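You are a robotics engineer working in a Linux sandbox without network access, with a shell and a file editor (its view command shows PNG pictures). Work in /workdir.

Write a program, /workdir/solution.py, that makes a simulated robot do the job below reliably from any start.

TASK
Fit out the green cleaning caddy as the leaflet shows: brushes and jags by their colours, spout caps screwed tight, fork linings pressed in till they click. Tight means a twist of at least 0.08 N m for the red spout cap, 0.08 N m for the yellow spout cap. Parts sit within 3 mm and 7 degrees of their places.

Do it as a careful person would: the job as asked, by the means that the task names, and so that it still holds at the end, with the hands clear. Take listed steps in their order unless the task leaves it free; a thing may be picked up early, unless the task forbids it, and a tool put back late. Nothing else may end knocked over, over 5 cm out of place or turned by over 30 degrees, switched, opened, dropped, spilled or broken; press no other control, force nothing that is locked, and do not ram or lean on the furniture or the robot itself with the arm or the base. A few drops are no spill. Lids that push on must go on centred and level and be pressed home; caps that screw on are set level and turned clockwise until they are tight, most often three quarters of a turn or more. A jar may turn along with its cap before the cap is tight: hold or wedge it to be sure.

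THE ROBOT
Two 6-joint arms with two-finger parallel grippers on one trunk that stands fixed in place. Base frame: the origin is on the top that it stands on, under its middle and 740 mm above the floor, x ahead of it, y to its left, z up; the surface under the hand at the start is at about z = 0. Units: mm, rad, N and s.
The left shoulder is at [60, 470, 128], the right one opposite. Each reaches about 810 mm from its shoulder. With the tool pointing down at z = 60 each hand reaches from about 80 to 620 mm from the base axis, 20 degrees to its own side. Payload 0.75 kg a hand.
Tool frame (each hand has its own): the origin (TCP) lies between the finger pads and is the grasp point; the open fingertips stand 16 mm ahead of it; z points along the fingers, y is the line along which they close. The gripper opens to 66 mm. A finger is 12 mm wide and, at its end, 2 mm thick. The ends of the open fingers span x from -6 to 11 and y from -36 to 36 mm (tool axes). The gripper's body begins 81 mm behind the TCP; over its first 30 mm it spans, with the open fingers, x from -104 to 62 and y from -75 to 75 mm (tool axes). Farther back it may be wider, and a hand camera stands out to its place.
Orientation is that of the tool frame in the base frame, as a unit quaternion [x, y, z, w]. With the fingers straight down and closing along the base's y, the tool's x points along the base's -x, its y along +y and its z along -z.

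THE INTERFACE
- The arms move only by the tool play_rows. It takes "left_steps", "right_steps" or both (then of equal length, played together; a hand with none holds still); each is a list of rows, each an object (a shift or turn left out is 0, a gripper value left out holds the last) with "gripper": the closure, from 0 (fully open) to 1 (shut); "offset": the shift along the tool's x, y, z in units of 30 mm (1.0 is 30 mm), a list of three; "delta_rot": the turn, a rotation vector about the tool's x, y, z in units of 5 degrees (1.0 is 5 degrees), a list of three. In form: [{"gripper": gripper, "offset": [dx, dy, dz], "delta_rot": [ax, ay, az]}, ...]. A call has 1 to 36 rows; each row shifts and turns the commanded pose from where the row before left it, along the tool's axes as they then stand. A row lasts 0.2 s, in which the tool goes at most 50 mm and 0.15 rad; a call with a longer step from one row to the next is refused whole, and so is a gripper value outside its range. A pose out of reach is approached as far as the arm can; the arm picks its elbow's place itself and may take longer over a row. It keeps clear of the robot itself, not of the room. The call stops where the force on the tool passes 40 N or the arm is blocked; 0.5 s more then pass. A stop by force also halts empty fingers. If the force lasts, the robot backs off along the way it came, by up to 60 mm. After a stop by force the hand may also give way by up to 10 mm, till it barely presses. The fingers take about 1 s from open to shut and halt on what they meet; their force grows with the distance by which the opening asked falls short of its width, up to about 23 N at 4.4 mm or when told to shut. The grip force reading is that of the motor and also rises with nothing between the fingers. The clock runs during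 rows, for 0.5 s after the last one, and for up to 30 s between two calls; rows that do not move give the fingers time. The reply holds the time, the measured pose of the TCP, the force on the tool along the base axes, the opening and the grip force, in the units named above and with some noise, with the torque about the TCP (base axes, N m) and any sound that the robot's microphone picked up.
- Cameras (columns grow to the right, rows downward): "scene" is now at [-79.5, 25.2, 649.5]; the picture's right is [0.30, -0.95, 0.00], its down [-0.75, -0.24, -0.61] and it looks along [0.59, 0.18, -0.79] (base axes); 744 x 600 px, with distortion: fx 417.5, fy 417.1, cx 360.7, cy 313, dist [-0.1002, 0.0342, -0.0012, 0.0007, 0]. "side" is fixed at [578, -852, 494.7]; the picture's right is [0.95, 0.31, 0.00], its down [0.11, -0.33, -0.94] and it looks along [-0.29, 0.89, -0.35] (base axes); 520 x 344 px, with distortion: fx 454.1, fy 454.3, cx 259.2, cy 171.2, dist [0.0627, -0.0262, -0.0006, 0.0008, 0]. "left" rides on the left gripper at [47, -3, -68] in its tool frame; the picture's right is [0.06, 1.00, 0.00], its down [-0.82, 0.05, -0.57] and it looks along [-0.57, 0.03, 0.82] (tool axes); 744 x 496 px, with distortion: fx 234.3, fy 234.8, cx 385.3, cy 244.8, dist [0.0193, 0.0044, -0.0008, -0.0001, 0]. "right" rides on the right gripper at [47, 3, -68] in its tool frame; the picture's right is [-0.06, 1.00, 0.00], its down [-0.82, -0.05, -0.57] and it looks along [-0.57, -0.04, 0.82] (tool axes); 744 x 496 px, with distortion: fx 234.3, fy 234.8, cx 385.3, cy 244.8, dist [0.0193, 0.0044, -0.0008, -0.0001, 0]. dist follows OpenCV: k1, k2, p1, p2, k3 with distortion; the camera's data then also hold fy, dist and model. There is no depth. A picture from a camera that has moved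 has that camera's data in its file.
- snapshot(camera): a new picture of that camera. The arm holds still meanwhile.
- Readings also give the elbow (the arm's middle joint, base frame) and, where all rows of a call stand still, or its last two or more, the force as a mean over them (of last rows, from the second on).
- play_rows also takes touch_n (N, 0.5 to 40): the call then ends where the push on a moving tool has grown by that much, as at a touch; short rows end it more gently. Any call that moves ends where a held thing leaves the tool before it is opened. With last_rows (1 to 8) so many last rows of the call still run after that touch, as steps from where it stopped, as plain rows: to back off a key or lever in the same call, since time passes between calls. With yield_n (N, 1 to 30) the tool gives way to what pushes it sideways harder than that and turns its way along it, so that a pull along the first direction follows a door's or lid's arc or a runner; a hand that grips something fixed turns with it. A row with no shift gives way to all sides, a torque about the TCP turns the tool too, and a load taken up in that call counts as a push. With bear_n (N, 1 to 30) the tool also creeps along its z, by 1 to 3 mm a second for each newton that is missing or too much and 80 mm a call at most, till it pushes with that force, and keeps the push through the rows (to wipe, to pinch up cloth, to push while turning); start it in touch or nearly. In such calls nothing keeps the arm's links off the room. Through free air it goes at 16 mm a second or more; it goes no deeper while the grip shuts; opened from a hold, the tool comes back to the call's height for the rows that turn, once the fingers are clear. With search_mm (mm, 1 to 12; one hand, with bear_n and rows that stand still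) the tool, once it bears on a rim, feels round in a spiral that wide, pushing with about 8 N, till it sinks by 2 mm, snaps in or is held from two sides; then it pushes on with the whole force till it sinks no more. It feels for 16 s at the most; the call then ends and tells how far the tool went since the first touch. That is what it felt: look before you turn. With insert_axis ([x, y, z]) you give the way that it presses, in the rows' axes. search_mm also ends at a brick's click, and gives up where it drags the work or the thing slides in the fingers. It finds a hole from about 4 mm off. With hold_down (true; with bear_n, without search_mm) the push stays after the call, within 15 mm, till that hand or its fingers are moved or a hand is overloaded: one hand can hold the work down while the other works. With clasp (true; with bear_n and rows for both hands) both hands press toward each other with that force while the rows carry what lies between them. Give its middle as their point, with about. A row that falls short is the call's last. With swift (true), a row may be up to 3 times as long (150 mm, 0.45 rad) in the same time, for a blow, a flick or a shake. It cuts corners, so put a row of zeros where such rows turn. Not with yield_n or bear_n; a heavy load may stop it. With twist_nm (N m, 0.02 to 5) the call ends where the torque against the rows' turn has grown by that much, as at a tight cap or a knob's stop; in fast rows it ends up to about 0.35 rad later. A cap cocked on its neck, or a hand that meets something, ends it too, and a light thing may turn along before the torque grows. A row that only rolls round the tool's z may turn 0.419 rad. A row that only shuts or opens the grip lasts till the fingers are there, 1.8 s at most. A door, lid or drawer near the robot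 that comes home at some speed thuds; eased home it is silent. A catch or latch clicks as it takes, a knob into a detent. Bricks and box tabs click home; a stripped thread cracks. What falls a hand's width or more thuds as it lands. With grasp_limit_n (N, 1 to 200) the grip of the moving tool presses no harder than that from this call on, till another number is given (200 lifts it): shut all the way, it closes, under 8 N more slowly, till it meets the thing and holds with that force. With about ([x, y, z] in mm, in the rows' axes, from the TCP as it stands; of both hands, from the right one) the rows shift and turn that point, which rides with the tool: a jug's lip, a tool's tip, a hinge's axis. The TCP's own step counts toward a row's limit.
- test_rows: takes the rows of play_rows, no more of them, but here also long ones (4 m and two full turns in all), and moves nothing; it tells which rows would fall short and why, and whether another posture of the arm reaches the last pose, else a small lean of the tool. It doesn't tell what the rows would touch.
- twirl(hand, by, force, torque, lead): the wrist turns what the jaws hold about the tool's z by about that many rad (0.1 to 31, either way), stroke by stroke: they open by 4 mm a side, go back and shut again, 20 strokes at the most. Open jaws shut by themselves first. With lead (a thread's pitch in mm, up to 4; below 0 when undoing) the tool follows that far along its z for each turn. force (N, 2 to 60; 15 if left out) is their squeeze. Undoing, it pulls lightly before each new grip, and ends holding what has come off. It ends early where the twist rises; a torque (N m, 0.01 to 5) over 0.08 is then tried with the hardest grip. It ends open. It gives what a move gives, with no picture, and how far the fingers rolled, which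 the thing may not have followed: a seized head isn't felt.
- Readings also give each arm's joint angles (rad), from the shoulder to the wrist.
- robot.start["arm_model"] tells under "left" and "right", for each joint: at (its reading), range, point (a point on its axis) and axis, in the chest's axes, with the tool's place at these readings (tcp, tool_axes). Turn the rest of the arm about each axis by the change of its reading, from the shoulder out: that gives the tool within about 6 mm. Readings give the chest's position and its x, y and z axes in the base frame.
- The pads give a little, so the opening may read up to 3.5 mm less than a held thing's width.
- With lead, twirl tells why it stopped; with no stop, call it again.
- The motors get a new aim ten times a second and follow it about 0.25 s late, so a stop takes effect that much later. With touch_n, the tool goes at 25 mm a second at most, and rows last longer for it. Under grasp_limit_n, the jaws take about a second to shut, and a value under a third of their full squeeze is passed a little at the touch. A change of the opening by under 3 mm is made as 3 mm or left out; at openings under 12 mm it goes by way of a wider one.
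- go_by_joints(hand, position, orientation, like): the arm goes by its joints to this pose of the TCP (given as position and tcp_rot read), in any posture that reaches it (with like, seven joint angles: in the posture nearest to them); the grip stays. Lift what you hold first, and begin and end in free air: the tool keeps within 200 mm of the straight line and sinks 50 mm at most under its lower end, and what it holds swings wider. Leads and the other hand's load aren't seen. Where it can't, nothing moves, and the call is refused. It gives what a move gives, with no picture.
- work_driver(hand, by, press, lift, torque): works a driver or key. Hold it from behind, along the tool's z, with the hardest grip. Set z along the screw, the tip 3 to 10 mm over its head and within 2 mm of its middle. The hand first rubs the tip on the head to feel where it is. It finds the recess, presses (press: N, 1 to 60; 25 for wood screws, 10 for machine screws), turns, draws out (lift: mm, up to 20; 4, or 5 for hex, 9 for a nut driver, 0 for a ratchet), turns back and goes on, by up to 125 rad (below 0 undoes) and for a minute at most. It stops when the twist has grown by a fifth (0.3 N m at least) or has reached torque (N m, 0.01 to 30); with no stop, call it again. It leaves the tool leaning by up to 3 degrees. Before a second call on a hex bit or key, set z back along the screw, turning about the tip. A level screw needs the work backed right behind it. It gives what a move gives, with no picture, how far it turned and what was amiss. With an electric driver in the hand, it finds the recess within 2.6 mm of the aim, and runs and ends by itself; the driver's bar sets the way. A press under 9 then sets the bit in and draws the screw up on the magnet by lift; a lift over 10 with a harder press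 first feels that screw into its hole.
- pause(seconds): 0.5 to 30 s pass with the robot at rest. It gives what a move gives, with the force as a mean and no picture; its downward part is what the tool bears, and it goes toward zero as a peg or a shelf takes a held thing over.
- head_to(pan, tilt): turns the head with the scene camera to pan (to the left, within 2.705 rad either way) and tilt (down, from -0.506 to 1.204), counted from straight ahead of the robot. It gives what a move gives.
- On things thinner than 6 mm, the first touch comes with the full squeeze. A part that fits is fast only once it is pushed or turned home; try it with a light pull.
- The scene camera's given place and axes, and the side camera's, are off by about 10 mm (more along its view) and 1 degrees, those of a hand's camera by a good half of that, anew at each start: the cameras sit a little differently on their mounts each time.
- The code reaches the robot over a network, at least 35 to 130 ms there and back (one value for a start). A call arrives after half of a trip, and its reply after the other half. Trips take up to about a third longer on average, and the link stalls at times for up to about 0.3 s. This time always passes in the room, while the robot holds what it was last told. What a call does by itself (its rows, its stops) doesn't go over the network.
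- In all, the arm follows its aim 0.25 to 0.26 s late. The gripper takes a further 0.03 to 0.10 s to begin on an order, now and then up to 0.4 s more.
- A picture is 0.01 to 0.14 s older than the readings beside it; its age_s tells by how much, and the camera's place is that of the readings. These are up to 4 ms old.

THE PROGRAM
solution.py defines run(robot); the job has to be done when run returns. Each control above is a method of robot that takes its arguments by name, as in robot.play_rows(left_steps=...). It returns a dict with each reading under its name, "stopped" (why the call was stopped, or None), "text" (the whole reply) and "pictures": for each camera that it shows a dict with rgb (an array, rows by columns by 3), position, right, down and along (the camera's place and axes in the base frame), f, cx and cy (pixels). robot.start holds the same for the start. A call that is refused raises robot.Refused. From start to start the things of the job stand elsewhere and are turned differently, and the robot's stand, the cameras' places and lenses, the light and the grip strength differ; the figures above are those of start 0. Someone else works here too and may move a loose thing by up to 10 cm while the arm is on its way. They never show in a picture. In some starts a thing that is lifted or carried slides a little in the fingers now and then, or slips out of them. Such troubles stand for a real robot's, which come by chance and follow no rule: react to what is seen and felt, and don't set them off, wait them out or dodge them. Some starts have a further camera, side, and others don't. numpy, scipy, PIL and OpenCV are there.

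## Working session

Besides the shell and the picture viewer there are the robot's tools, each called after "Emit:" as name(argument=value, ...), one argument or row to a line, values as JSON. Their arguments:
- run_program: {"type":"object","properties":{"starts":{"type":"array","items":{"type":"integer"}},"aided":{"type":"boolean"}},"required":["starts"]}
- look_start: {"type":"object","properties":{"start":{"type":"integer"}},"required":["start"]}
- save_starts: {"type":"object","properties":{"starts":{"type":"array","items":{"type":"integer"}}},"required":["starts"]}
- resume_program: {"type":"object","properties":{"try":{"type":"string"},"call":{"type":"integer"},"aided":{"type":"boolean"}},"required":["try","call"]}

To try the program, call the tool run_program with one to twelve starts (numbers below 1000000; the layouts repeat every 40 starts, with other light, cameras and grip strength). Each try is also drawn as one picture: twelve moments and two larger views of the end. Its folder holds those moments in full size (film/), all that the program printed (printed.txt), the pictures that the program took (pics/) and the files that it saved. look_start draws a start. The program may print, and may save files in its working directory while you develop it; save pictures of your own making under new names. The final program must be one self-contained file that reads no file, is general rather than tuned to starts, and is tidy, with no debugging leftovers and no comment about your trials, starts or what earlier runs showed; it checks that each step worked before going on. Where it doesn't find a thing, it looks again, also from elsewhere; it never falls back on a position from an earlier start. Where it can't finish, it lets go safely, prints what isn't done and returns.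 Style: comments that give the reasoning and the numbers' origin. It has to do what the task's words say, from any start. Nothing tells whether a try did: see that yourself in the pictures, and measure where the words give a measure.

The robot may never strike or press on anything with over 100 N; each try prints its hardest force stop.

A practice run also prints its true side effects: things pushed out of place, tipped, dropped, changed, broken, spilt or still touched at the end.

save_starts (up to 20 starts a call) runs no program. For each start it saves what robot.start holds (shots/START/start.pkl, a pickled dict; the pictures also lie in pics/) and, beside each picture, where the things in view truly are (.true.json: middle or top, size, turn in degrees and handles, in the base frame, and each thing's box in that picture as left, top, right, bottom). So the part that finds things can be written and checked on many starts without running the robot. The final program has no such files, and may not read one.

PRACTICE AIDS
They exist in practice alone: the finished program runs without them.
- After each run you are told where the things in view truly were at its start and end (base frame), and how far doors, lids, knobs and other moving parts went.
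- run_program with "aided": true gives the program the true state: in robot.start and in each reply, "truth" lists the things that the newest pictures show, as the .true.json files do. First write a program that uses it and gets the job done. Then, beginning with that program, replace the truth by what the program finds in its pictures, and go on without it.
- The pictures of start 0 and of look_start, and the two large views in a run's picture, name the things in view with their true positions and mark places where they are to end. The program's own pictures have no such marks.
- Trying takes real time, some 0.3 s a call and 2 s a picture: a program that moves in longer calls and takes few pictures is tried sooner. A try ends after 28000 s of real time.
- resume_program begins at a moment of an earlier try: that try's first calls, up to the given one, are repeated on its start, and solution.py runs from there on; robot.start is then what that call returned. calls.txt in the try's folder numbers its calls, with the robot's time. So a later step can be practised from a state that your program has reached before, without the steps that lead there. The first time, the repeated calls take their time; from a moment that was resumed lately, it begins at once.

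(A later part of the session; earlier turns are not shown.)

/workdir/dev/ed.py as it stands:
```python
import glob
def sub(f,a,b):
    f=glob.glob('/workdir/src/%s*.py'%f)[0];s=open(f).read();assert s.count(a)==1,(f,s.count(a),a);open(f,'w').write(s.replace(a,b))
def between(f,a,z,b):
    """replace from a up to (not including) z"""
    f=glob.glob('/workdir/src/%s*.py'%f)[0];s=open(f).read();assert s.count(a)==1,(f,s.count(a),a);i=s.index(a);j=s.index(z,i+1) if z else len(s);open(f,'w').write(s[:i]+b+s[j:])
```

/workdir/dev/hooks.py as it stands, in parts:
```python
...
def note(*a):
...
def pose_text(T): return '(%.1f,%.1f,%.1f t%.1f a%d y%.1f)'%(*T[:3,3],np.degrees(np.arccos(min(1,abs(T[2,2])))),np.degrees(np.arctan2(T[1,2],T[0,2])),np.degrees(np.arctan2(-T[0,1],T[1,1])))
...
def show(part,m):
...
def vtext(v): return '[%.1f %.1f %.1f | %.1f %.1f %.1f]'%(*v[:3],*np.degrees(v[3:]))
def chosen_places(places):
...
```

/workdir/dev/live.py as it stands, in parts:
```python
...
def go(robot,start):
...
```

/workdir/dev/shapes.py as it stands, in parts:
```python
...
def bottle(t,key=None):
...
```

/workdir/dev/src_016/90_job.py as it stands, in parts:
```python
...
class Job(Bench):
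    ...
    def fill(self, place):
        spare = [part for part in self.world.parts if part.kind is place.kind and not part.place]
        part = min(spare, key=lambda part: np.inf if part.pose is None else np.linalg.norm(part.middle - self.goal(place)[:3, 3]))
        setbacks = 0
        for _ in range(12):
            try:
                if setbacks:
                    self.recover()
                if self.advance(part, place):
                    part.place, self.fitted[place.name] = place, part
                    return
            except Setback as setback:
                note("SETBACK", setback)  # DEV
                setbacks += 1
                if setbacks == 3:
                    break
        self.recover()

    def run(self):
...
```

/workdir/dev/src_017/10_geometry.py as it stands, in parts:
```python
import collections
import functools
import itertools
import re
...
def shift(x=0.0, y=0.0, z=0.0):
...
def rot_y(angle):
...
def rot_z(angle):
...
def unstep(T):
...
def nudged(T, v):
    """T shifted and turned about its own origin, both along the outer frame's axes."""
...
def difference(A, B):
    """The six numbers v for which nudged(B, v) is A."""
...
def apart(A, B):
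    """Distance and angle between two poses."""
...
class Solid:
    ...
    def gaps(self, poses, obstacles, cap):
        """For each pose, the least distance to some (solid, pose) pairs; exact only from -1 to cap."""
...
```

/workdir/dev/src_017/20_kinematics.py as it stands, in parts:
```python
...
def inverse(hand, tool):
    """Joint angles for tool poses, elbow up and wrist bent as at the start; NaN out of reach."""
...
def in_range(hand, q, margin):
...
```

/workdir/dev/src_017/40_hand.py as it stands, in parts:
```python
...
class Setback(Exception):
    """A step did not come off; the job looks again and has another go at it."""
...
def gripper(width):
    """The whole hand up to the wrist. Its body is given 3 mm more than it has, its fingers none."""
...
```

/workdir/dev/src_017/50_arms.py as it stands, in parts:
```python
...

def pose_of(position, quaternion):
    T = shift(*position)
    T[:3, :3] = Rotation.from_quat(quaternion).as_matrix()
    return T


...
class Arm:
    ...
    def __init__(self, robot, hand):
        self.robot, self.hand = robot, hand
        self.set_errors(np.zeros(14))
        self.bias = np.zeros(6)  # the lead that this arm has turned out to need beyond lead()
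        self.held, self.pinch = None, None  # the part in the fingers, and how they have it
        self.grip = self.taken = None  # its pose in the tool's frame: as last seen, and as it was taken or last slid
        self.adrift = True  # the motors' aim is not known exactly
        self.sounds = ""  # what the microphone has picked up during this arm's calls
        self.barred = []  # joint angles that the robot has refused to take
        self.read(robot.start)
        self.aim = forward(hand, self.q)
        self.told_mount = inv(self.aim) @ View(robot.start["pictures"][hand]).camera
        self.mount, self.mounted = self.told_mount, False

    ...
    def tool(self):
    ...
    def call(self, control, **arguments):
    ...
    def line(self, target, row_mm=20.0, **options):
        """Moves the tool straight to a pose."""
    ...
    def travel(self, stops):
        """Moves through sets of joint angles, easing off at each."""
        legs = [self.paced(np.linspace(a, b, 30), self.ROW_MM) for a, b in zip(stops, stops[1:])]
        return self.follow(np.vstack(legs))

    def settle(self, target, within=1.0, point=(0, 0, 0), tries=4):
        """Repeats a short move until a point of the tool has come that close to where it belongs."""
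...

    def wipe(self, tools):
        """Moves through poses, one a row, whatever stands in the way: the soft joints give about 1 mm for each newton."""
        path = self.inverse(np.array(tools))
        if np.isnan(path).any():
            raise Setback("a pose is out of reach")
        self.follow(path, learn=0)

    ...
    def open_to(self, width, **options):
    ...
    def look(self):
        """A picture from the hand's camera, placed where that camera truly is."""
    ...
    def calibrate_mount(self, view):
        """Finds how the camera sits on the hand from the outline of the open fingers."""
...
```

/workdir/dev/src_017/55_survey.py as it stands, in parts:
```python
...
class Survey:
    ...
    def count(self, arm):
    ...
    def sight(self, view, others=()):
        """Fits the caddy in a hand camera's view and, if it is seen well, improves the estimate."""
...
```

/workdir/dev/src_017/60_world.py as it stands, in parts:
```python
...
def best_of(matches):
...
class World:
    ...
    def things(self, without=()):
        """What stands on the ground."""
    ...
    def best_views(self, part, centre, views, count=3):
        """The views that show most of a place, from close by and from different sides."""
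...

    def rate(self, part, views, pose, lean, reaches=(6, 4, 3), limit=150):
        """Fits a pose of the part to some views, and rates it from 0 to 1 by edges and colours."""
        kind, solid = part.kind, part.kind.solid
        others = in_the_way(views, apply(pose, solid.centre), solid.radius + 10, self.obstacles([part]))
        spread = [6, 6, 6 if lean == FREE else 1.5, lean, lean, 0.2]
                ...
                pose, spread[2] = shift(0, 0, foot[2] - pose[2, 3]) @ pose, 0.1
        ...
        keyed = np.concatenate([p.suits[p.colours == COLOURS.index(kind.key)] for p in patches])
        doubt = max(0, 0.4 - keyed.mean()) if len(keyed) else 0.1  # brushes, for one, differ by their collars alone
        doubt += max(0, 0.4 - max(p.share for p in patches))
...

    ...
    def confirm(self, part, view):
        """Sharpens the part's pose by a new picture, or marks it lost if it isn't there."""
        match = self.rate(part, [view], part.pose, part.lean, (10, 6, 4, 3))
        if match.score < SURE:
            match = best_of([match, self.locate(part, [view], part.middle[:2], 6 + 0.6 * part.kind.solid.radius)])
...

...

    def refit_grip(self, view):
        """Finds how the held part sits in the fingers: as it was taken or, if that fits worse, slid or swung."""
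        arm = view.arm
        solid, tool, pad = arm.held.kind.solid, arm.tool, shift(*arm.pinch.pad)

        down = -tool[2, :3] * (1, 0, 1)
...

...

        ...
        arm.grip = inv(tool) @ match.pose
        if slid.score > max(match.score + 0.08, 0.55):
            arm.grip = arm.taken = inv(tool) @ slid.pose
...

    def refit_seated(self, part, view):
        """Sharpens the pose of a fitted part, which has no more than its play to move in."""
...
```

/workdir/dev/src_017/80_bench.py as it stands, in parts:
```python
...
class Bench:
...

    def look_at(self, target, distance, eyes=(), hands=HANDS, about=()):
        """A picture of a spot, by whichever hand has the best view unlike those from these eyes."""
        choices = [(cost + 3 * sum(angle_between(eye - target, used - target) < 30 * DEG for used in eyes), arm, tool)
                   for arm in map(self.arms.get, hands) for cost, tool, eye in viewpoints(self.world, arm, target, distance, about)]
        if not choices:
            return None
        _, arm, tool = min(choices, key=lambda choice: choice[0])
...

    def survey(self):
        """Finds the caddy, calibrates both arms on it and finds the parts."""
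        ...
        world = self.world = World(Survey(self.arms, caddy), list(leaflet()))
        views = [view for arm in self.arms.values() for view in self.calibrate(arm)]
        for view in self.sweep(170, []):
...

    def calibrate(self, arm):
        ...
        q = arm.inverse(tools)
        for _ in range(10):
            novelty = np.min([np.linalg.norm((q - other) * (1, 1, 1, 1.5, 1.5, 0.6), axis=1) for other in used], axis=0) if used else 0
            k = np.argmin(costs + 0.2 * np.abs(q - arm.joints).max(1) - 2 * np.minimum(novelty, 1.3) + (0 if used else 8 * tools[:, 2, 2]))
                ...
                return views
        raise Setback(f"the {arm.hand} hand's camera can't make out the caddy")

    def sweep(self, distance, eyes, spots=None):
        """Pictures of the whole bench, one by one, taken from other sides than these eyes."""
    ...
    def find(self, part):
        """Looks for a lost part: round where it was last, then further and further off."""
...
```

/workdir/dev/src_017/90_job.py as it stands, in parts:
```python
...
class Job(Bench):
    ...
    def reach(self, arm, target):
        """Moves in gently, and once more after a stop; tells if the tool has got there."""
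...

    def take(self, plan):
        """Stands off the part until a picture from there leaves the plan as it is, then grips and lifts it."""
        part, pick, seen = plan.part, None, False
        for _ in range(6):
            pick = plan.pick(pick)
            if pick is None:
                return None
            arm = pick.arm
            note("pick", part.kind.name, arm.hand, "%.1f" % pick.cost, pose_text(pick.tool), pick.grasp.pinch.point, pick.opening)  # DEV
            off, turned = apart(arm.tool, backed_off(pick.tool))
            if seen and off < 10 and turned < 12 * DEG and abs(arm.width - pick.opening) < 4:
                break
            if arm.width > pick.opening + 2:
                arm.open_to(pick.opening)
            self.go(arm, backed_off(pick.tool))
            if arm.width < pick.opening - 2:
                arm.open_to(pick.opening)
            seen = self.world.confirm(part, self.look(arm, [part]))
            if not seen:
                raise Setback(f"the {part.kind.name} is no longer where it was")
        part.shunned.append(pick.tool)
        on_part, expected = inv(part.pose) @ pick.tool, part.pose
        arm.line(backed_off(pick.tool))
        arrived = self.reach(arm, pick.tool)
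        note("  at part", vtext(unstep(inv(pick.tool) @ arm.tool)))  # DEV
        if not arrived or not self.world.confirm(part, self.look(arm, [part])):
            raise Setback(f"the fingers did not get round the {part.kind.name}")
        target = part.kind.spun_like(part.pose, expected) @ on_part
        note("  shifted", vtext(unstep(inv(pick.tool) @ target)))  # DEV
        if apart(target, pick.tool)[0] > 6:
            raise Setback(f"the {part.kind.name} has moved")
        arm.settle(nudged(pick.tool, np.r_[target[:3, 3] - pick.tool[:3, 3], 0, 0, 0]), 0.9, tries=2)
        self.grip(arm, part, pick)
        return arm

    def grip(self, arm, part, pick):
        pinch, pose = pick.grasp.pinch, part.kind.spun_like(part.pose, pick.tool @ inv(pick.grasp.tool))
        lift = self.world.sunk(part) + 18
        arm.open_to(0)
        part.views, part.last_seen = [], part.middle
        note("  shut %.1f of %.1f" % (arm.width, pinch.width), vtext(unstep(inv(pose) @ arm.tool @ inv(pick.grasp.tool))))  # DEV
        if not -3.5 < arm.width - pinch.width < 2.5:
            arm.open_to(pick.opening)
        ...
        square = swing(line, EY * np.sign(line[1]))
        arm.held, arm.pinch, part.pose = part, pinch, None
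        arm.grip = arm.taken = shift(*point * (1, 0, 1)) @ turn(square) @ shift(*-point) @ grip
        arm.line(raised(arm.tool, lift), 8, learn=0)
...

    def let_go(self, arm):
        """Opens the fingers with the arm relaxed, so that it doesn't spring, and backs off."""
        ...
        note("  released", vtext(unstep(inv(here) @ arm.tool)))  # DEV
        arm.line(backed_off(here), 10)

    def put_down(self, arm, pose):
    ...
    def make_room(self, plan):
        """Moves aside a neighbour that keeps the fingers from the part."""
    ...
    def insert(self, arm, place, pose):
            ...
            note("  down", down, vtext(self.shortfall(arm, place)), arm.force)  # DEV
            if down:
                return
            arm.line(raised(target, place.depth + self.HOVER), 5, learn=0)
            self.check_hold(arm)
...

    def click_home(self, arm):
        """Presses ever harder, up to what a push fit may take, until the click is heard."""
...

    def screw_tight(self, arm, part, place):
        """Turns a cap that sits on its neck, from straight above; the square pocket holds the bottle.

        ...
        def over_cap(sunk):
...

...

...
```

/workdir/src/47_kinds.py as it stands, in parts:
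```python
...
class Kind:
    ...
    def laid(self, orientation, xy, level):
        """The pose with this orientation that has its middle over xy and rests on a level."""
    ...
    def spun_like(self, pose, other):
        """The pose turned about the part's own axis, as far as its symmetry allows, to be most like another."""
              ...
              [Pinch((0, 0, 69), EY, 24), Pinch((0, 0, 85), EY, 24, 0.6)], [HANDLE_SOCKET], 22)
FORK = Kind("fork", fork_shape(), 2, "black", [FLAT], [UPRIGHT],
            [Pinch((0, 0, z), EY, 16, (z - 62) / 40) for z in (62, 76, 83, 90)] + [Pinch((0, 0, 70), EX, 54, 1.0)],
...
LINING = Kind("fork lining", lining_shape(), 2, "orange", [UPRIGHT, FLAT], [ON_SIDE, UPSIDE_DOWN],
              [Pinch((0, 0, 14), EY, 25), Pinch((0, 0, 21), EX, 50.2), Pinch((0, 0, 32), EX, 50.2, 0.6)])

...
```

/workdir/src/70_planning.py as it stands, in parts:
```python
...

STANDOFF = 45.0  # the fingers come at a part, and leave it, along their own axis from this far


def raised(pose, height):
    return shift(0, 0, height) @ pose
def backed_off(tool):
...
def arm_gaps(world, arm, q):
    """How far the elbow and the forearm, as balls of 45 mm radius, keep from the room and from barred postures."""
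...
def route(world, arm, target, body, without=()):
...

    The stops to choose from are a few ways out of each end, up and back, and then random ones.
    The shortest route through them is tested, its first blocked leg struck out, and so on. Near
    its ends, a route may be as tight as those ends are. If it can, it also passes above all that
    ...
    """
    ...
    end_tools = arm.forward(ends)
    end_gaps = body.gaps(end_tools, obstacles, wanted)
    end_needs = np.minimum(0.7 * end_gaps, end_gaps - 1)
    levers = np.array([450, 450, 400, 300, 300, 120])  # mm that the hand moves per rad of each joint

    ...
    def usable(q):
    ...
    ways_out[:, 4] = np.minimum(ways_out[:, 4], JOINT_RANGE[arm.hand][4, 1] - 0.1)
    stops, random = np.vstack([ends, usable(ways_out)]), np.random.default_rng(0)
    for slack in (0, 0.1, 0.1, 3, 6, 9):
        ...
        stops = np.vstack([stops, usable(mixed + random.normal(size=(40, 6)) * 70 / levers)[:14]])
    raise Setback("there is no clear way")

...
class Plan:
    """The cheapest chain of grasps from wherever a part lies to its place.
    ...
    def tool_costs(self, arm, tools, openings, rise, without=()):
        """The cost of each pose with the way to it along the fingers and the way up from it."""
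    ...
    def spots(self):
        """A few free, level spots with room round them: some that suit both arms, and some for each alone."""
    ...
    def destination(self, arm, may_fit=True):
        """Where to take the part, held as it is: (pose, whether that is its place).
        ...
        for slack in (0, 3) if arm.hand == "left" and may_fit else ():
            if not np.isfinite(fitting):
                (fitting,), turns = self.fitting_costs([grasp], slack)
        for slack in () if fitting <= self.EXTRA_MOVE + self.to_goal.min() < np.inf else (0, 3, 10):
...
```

View /workdir/pics/a.png

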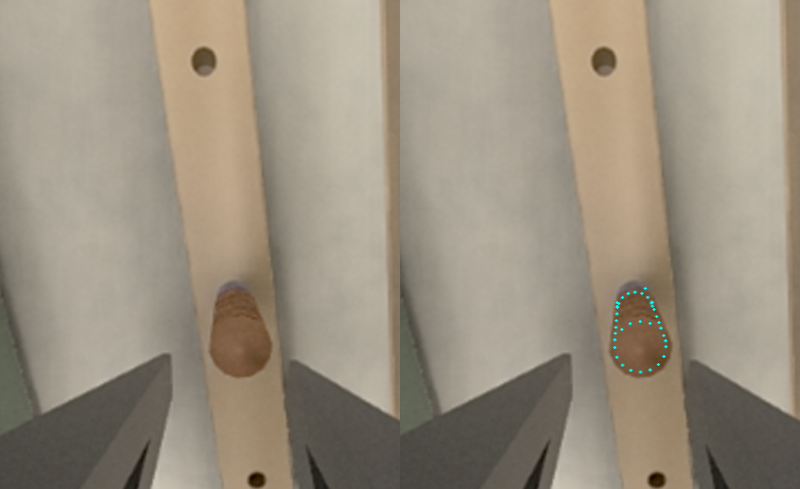

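```bash
cd /workdir/dev; cat > e.py <<'E'
from ed import *
# kinds
sub('47','''"black", [FLAT], [UPRIGHT],''','''"black", [FLAT, UPRIGHT], [],''')
sub('47','''Pinch((0, 0, 32), EX, 50.2, 0.6)])''','''Pinch((0, 0, 32), EX, 50.2, 0.6)] +
              [Pinch((x, 8, 21.6), EZ, 43.2, NOT_TO_FIT) for x in (21, -21)])''')
# world
sub('60','''    def rate(self, part, views, pose, lean, reaches=(6, 4, 3), limit=150):
        """Fits a pose of the part to some views, and rates it from 0 to 1 by edges and colours."""''','''    def rate(self, part, views, pose, lean, reaches=(6, 4, 3), limit=150, expected=False):
        """Fits a pose of the part to some views, and rates it from 0 to 1 by edges and colours.

        A part that is expected there need not show its key colour.
        """''')
sub('60','''if len(keyed) else 0.1  # brushes''','''if len(keyed) > 4 * expected else 0.1  # brushes''')
sub('60','''part.lean, (10, 6, 4, 3))
''','''part.lean, (10, 6, 4, 3), expected=True)
''')
sub('60','''    def refit_grip(self, view):
        """Finds how the held part sits in the fingers: as it was taken or, if that fits worse, slid or swung."""''','''    def refit_grip(self, view):
        """Finds how the held part sits in the fingers: as it was taken or, if that fits worse, slid or swung.

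        A swing shows so little that it is believed only on good evidence, or once the part has been pushed.
        """''')
sub('60','''max(match.score + 0.08, 0.55)''','''max(match.score + (0.02 if arm.strained else 0.08), 0.55)''')
# arms
sub('50','''        self.adrift = True  # the motors' aim is not known exactly
''','''        self.strained = False  # the part has been pushed since it was taken
        self.adrift = True  # the motors' aim is not known exactly
''')
sub('50','''        self.barred = []  # joint angles that the robot has refused to take
''','''        self.barred = []  # joint angles that the robot has refused, or that no way led to
        self.trail = []  # the stops of its last route
''')
sub('50','''        legs = [self.paced''','''        self.trail = stops
        legs = [self.paced''')
sub('50','''    def wipe(self, tools):''','''    def withdraw(self, start):
        """Backs off along the fingers from about this pose, as far as the joints allow."""
        tools = np.array([start @ shift(0, 0, -back) for back in np.linspace(STANDOFF, 0, 6)])
        self.line(tools[in_range(self.hand, self.inverse(tools), 0.02).argmax()], 10)

    def wipe(self, tools):''')
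sub('70','''STANDOFF = 45.0  # the fingers come at a part, and leave it, along their own axis from this far


''','')
sub('50','''def pose_of(position, quaternion):''','''STANDOFF = 45.0  # the fingers come at a part, and leave it, along their own axis from this far


def pose_of(position, quaternion):''')
# planning
sub('70','''    end_gaps = body.gaps(end_tools, obstacles, wanted)
''','''    end_gaps = np.minimum(body.gaps(end_tools, obstacles, wanted), arm_gaps(world, arm, ends))
''')
sub('70','''    stops, random = np.vstack([ends, usable(ways_out)]), np.random''','''    stops, random = np.vstack([ends, usable(np.vstack([ways_out, *arm.trail[:-1]]))]), np.random''')
sub('70','''    The stops to choose from are a few ways out of each end, up and back, and then random ones.
''','''    The stops to choose from are ways out of each end (up, back, as the arm came) and then random ones.
''')
sub('70','''    raise Setback("there is no clear way")''','''    arm.barred.append(ends[1])
    raise Setback("there is no clear way")''')
between('70','''        if not np.isfinite(fitting):
            raise Setback(f"there is nowhere''',None,'''        if np.isfinite(fitting):
            return self.goal @ self.kind.turns[turns[0]], True
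        return self.last_resort(arm), False

    def last_resort(self, arm):
        """A pose on a free spot for a part that can't be put down so that it stays: the lowest, to topple least."""
        poses = np.array([self.kind.laid(rot_z(k * np.pi / 4) @ DOWN @ rot_y(lean * DEG) @ arm.grip, xy, level + 2)
                          for xy, level in self.spots() for k in range(8) for lean in range(-60, 61, 20)]).reshape(-1, 4, 4)
        openings = np.full(len(poses), min(FULL_OPENING, arm.pinch.width + self.RELEASE))
        costs = self.tool_costs(arm, poses @ inv(arm.grip), openings, 20) + (poses @ np.r_[self.kind.solid.centre, 1])[:, 2] / 5
        if not np.isfinite(costs).any():
            raise Setback(f"there is nowhere to put the {self.kind.name}")
        return poses[costs.argmin()]
''')
# bench
between('80','''        if not choices:
            return None''','''    def survey(self):''','''        for _, arm, tool in sorted(choices, key=lambda choice: choice[0])[:3]:
            with contextlib.suppress(Setback):
                self.go(arm, tool)
                if arm.width < FULL_OPENING - 3:
                    arm.open_to(FULL_OPENING)
                return self.look(arm, about)
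        return None

''')
sub('80','''    def look_at(self, target, distance, eyes=(), hands=HANDS, about=()):''','''    def look_at(self, target, distance, eyes=(), about=()):''')
sub('80','''for arm in map(self.arms.get, hands) for''','''for arm in self.arms.values() for''')
between('80','''        for _ in range(10):
            novelty''','''        raise Setback(f"the {arm.hand} hand's camera''','''        for _ in range(12):
            novelty = np.min([np.linalg.norm((q - other) * (1, 1, 1, 1.5, 1.5, 0.6), axis=1) for other in used], axis=0) if used else 0
            k = np.argmin(costs + 0.2 * np.abs(q - arm.joints).max(1) - 2 * np.minimum(novelty, 1.3) + (0 if used else 8 * tools[:, 2, 2]))
            costs[k] = np.inf
            with contextlib.suppress(Setback):
                self.go(arm, tools[k])
                views.append(arm.look())
                if not arm.mounted:
                    arm.calibrate_mount(views[-1])
                used.append(q[k])
                survey.sight(views[-1])
            if survey.count(arm) == 6:
                return views
''')
sub('10','import collections\n','import collections\nimport contextlib\n')
# job
between('90','''    def take(self, plan):''','''    def grip(self''','''    def take(self, plan):
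        """Stands off the part until a picture from there leaves the plan as it is, then grips and lifts it."""
        part, pick, seen = plan.part, None, False
        for _ in range(6):
            pick = plan.pick(pick)
            if pick is None:
                return None
            arm = pick.arm
            note("pick", part.kind.name, arm.hand, "%.1f" % pick.cost, pose_text(pick.tool), pick.grasp.pinch.point, pick.opening, "skew%d" % round(pick.skew / DEG))  # DEV
            off, turned = apart(arm.tool, backed_off(pick.tool))
            if seen and off < 10 and turned < 12 * DEG and abs(arm.width - pick.opening) < 4:
                break
            seen = self.stand_off(part, pick)
        part.shunned.append(pick.tool)
        try:
            self.close_in(part, pick)
            self.grip(arm, part, pick)
        except Setback:
            if not arm.held:
                arm.withdraw(arm.tool)
            raise
        return arm

    def stand_off(self, part, pick):
        arm = pick.arm
        if arm.width > pick.opening + 2:
            arm.open_to(pick.opening)
        self.go(arm, backed_off(pick.tool))
        if arm.width < pick.opening - 2:
            arm.open_to(pick.opening)
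        if not self.world.confirm(part, self.look(arm, [part])):
            part.shunned.append(pick.tool)
            raise Setback(f"the {part.kind.name} is no longer where it was")
        return True

    def close_in(self, part, pick):
        """Brings the open fingers round the part, and centres them on it by one more picture."""
        arm, on_part, expected = pick.arm, inv(part.pose) @ pick.tool, part.pose
        arm.line(backed_off(pick.tool))
        arrived = self.reach(arm, pick.tool)
        note("  at part", vtext(unstep(inv(pick.tool) @ arm.tool)))  # DEV
        if not arrived or not self.world.confirm(part, self.look(arm, [part])):
            raise Setback(f"the fingers did not get round the {part.kind.name}")
        target = part.kind.spun_like(part.pose, expected) @ on_part
        note("  shifted", vtext(unstep(inv(pick.tool) @ target)))  # DEV
        if apart(target, pick.tool)[0] > 6:
            raise Setback(f"the {part.kind.name} has moved")
        arm.settle(nudged(pick.tool, np.r_[target[:3, 3] - pick.tool[:3, 3], 0, 0, 0]), 0.9, tries=2)

''')
sub('90','''        if not -3.5 < arm.width - pinch.width < 2.5:''','''        if not -5 < arm.width - pinch.width < 2.5 + 25 * pick.skew:''')
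sub('90','''        arm.held, arm.pinch, part.pose = part, pinch, None
''','''        arm.held, arm.strained, part.pose = part, False, None
        arm.pinch = pinch._replace(cost=NOT_TO_FIT) if pick.skew else pinch
''')
sub('90','''        arm.line(backed_off(here), 10)''','''        arm.withdraw(here)''')
sub('90','''            if down:
                return
''','''            if down or place.fix == "click" and "snap" in arm.sounds:
                return
            arm.strained = True
''')
between('90','''    def screw_tight(self''',None,'''    def over_cap(self, place):
        """The tool's poses, all round, for turning a cap that sits on its neck."""
        return np.array([shift(*self.goal(place)[:3, 3] + 20 * EZ) @ rot_z(k * np.pi / 12) @ DOWN for k in range(24)])

    def twirl(self, arm, place, rolled, **how):
        """One go at a cap, freshly centred, since the hand drifts as it twirls: how far it rolled, and why it ended."""
        tools = raised(self.over_cap(place), -min(2, rolled / 5))
        target = tools[np.abs(arm.inverse(tools)[:, 5]).argmin()]
        arm.line(target, 8)
        arm.settle(target, 0.8)
        reply = arm.call("twirl", hand=arm.hand, **how)
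        arm.adrift = True
        note("  twirl %.2f" % reply["fingers rolled"], reply["strokes"], vtext(difference(arm.tool, target)), reply["left_ft_torque"], arm.width, arm.sounds)  # DEV
        return abs(reply["fingers rolled"]), reply["stopped"] or ""

    def screw_tight(self, arm, part, place):
        """Turns a cap that sits on its neck, from straight above; the square pocket holds the bottle.

        The cap counts as tight when a second go, freshly gripped, meets the full twist at once as
        well. One that jams early, or never gets tight, is undone, so that it can be lifted off.
        """
        tools = self.over_cap(place)
        arm.open_to(26.7 + place.kind.spare)
        self.go(arm, backed_off(tools[np.abs(arm.inverse(tools)[:, 5]).argmin()]))
        self.world.refit_seated(self.fitted[place.host], self.look(arm, [part]))
        stops, rolled = 0, 0.0
        for _ in range(9):
            roll, end = self.twirl(arm, place, rolled, by=5.0, force=15, torque=CAP_TWIST, lead=CAP_PITCH)
            rolled += roll
            stops = 1 + stops * (roll < 1.2) if "twist" in end else 0
            if stops == 2 or "nothing" in end:
                break
        tight = stops == 2 and rolled > 2.5 * np.pi  # the thread is two turns long
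        for left in () if tight or "nothing" in end else np.arange(min(rolled, 14) + 2, 0, -5):
            self.twirl(arm, place, left, by=-5.0, force=25, torque=1.0)
        arm.open_to(26.7 + place.kind.spare)
        arm.withdraw(arm.tool)
        return tight

    def inspect(self, part, place, view):
        """Whether the picture has the part in its place. The hand has felt how deep it went; a picture errs by some mm."""
        goal = place.kind.spun_like(self.goal(place), part.pose)
        matches = [self.world.rate(part, [view], goal, lean, reaches, 250, True) for lean, reaches in ((LEVEL, (4, 3)), (LOOSE, (8, 6, 4, 3)))]
        for match in matches:
            off = difference(match.pose, goal)
            note("  inspect %.2f" % match.score, vtext(off), show(part, match))  # DEV
            if match.score > max(FOUND - 0.05, best_of(matches).score - 0.12) and np.linalg.norm(off[:3]) < 6 and np.linalg.norm(off[3:5]) < 6 * DEG:
                return True
        return False

    def advance(self, part, place):
        """Moves the part one step on: to a free spot or into its place. Tells if it is there now."""
        if part.pose is None:
            self.find(part)
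        plan = Plan(self.world, self.arms, part, place, self.goal(place))
        arm = self.take(plan)
        if arm is None:
            self.make_room(plan)
            return False
        pose, there = plan.destination(arm)
        note("carry", there, pose_text(pose), pose_text(pose @ inv(arm.grip)))  # DEV
        if not there:
            self.put_down(arm, pose)
            return False
        self.insert(arm, place, pose)
        clicked = place.fix == "click" and self.click_home(arm)
        self.let_go(arm)
        view = self.look(arm, [part])
        if not (clicked if place.fix == "click" else self.inspect(part, place, view)):
            self.world.confirm(part, view)
            raise Setback(f"the {place.name} does not sit in its place")
        part.pose = place.kind.spun_like(self.goal(place), part.pose)
        if place.fix == "screw" and not self.screw_tight(arm, part, place):
            raise Setback(f"the {place.name} does not get tight")
        return True

    def empty_hands(self, place=None):
        """After a setback the hands put down what they hold, if they can so that it gets on toward this place."""
        for arm in self.arms.values():
            if arm.held:
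                onward = (place, self.goal(place)) if place and arm.held.kind is place.kind else ()
                self.put_down(arm, Plan(self.world, self.arms, arm.held, *onward).destination(arm, False)[0])

    def workable(self, place):
        """Whether the place's host is in, and the hand has room to turn a cap."""
        if place.host and place.host not in self.fitted:
            return False
        others = self.world.things([part for part in self.world.parts if not part.place or part.place.name == place.host])
        return place.fix != "screw" or gripper(FULL_OPENING).gaps(self.over_cap(place), others, 5).min() > 2

    def fill(self, place):
        """Works at one place until it is filled or has had too many setbacks."""
        spare = [part for part in self.world.parts if part.kind is place.kind and not part.place]
        part = min(spare, key=lambda part: np.inf if part.pose is None else np.linalg.norm(part.middle - self.goal(place)[:3, 3]))
        for arm in self.arms.values():
            arm.barred = []
        setbacks = 0
        for _ in range(20):
            try:
                self.empty_hands(place)
                if self.advance(part, place):
                    part.place, self.fitted[place.name] = place, part
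                    return
            except (Setback, self.robot.Refused) as setback:
                note("SETBACK", setback)  # DEV
                setbacks += 1
                if setbacks == 10:
                    print(f"Giving up on the {place.name}: {setback}.")
                    return

    def still_there(self, part, views):
        """Whether a fitted part shows in its place: in these pictures, or else in closer ones."""
        top, eyes = part.middle + 0.5 * part.kind.solid.radius * EZ, []
        for _ in range(4):
            chosen = self.world.best_views(part, top, views)
            score = self.world.rate(part, chosen, part.pose, LOOSE, expected=True).score if chosen else 0
            note("  final", part.place.name, len(chosen), "%.2f" % score)  # DEV
            if score > FOUND - 0.1:
                return True
            view = self.look_at(top, 120, eyes, [part]) if len(eyes) < 3 else None
            if view is None:
                break
            views, eyes = [view], eyes + [view.eye]
        return len(eyes) < 2

    def review_caddy(self):
        """Looks over the finished places, and strikes off any whose part is gone."""
        views = list(self.sweep(190, [], [(0, 130), (0, 0), (0, -130)]))
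        for name, part in list(self.fitted.items()):
            if not self.still_there(part, views):
                part.last_seen, part.pose, part.place = part.middle, None, None
                del self.fitted[name]

    def persist(self, action):
        """Has a few goes at something that a setback should not end."""
        for _ in range(4):
            with contextlib.suppress(Setback, self.robot.Refused):
                return action()

    def missing(self):
        return [place for place in chosen_places(self.world.places) if place.name not in self.fitted]

    def run(self):
        try:
            self.survey()
        except Setback as setback:
            print(f"Nothing is done: {setback}.")
            return
        for _ in range(2):
            for place in self.missing():
                if self.workable(place):
                    note("=====", place.name)  # DEV
                    self.fill(place)
            self.persist(self.empty_hands)
            self.persist(self.review_caddy)
            if not self.missing():
                break
        for arm in self.arms.values():
            self.persist(functools.partial(self.rest, arm))
        print("Not done: " + ", ".join(place.name for place in self.missing()) if self.missing() else "The caddy is fitted out.")


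def run(robot):
    Job(robot).run()
''')
E
python3 e.py; python3 -c "import core"; cat hooks.py | head -70; cat solution_live.py; cat only.json
```

```text
"""Logging hooks for the DEV lines."""
import time as _time, json as _json, glob as _glob, os as _os, re as _re
ROBOT=[None]; TRUE0=[]; SURVEY=[None]
def note(*a):
    if ROBOT[0] is not None: ROBOT[0].note('%5.0f'%_time.process_time(),*a)
def pose_text(T): return '(%.1f,%.1f,%.1f t%.1f a%d y%.1f)'%(*T[:3,3],np.degrees(np.arccos(min(1,abs(T[2,2])))),np.degrees(np.arctan2(T[1,2],T[0,2])),np.degrees(np.arctan2(-T[0,1],T[1,1])))
_NAMES={'three colour tip block':'tip block','patch tin':'patch tin','brass rod guide':'brass guide','wooden rod handle':'rod handle','caddy fork':'fork','orange fork lining':'fork lining','square solvent bottle':'solvent bottle','square oil bottle':'oil bottle','red spout cap':'red cap','yellow spout cap':'yellow cap'}
for _c in('red','yellow','blue'): _NAMES[_c+' bore brush']=_c+' brush';_NAMES[_c+' patch jag']=_c+' jag'
def load_truth(s):
    TRUE0[:]=[t for f in _glob.glob(f'/workdir/shots/{s%40}/pics/*.true.json') for t in _json.load(open(f))['things']]
def truth_caddy():
    return shift(310,190+min(t['centre'][1] for t in TRUE0 if t['name']=='caddy fork')-425,0)
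_init=Survey.__init__
def _spy(self,*a):
    _init(self,*a);SURVEY[0]=self
Survey.__init__=_spy
def to_true(T): return truth_caddy()@inv(SURVEY[0].caddy)@T
def show(part,m):
    if m.pose is None: return 'none'
    T=to_true(m.pose);c=apply(T,part.kind.solid.centre);T[:3,3]=c;s=pose_text(T)+' lean'*int(m.lean>.1)+' DOWN'*int(m.pose[2,2]<-.7)
    L=[t for t in list(getattr(ROBOT[0],'truth',None) or [])+TRUE0 if _NAMES.get(t['name'])==part.kind.name]
    if L:
        t=min(L,key=lambda t:np.linalg.norm(c-t['centre']));d=c-t['centre']
        s+=(' err %.1f,%.1f,%.1f t%d'%(*d,t['tilt'])) if np.linalg.norm(d)<30 else ' FAR'
    return s
def grip_text(arm,grip):
    pad=shift(*arm.pinch.pad);v=unstep(inv(pad)@grip@inv(arm.taken)@pad)
    return '[%.1f %.1f %.1f | %.1f %.1f %.1f]'%(*v[:3],*np.degrees(v[3:]))
def vtext(v): return '[%.1f %.1f %.1f | %.1f %.1f %.1f]'%(*v[:3],*np.degrees(v[3:]))
def chosen_places(places):
    try: only=_json.load(open('/workdir/dev/only.json')).get(str(START[0]))
    except Exception: only=None
    return [p for p in places if not only or any(o in p.name for o in only)]
START=[0]
import pickle as _pickle
_look=Bench.look
LIVE=[False]
def _state(job):
    w=job.world
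    return dict(k=job.robot.n,parts=[(p.kind.name,p.pose,p.place and p.place.name) for p in w.parts],caddy=w.caddy,truth=job.robot.truth,x=w.survey.x,first=w.survey.first_guess,
      arms={h:dict(q=a.q,mount=a.mount,width=a.width,held=w.parts.index(a.held) if a.held else None,grip=a.grip,taken=a.taken,pinch=a.pinch and tuple(a.pinch),trim=a.trim) for h,a in job.arms.items()})
def _spylook(self,arm,about=()):
    v=_look(self,arm,about)
    if LIVE[0] and self.world.surveyed:
        d=_state(self);d.update(hand=arm.hand,f=v.f,centre=v.centre,camera=v.camera,q=v.q,tool=arm.tool,width=arm.width,mount=arm.mount,trim=arm.trim,held=arm.held and arm.held.kind.name,grip=arm.grip,about=[p.kind.name for p in about if p])
        _pickle.dump(d,open('views.pkl','ab'))
    return v
Bench.look=_spylook
import sys
sys.path.insert(0,'/workdir/dev')
import live
def run(robot): live.live(robot)
{}
```

```bash
cd /workdir/dev; echo '{"1":["block","oil"],"3":["block","bottle"],"12":["solvent"],"38":["solvent"],"13":["solvent","fork","lining"],"22":["fork","lining"],"17":["solvent","fork","lining"],"23":["oil","yellow cap"],"39":["solvent","red cap"],"16":["guide","solvent"]}' > only.json; cat sb.sh
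```

```text
#!/bin/sh
# setbacks of a batch, with repeats counted
for r in /workdir/runs/$1_start*; do printf "%s: " "${r##*start}"; grep -E "SETBACK|CRASH|hindrance|nudge" $r/log.txt | sed -E 's/^ *([0-9]+) +[0-9.]+ +([0-9]+ )? *(SETBACK )?(the )?/\1 /' | awk '{k=$1;$1="";if($0==p){c++}else{if(p!="")printf "%s%s%s; ",pk,p,(c>1?" x" c:"");p=$0;pk=k;c=1}}END{if(p!="")printf "%s%s%s",pk,p,(c>1?" x" c:"");print ""}' | cut -c1-${W:-900}; done
```

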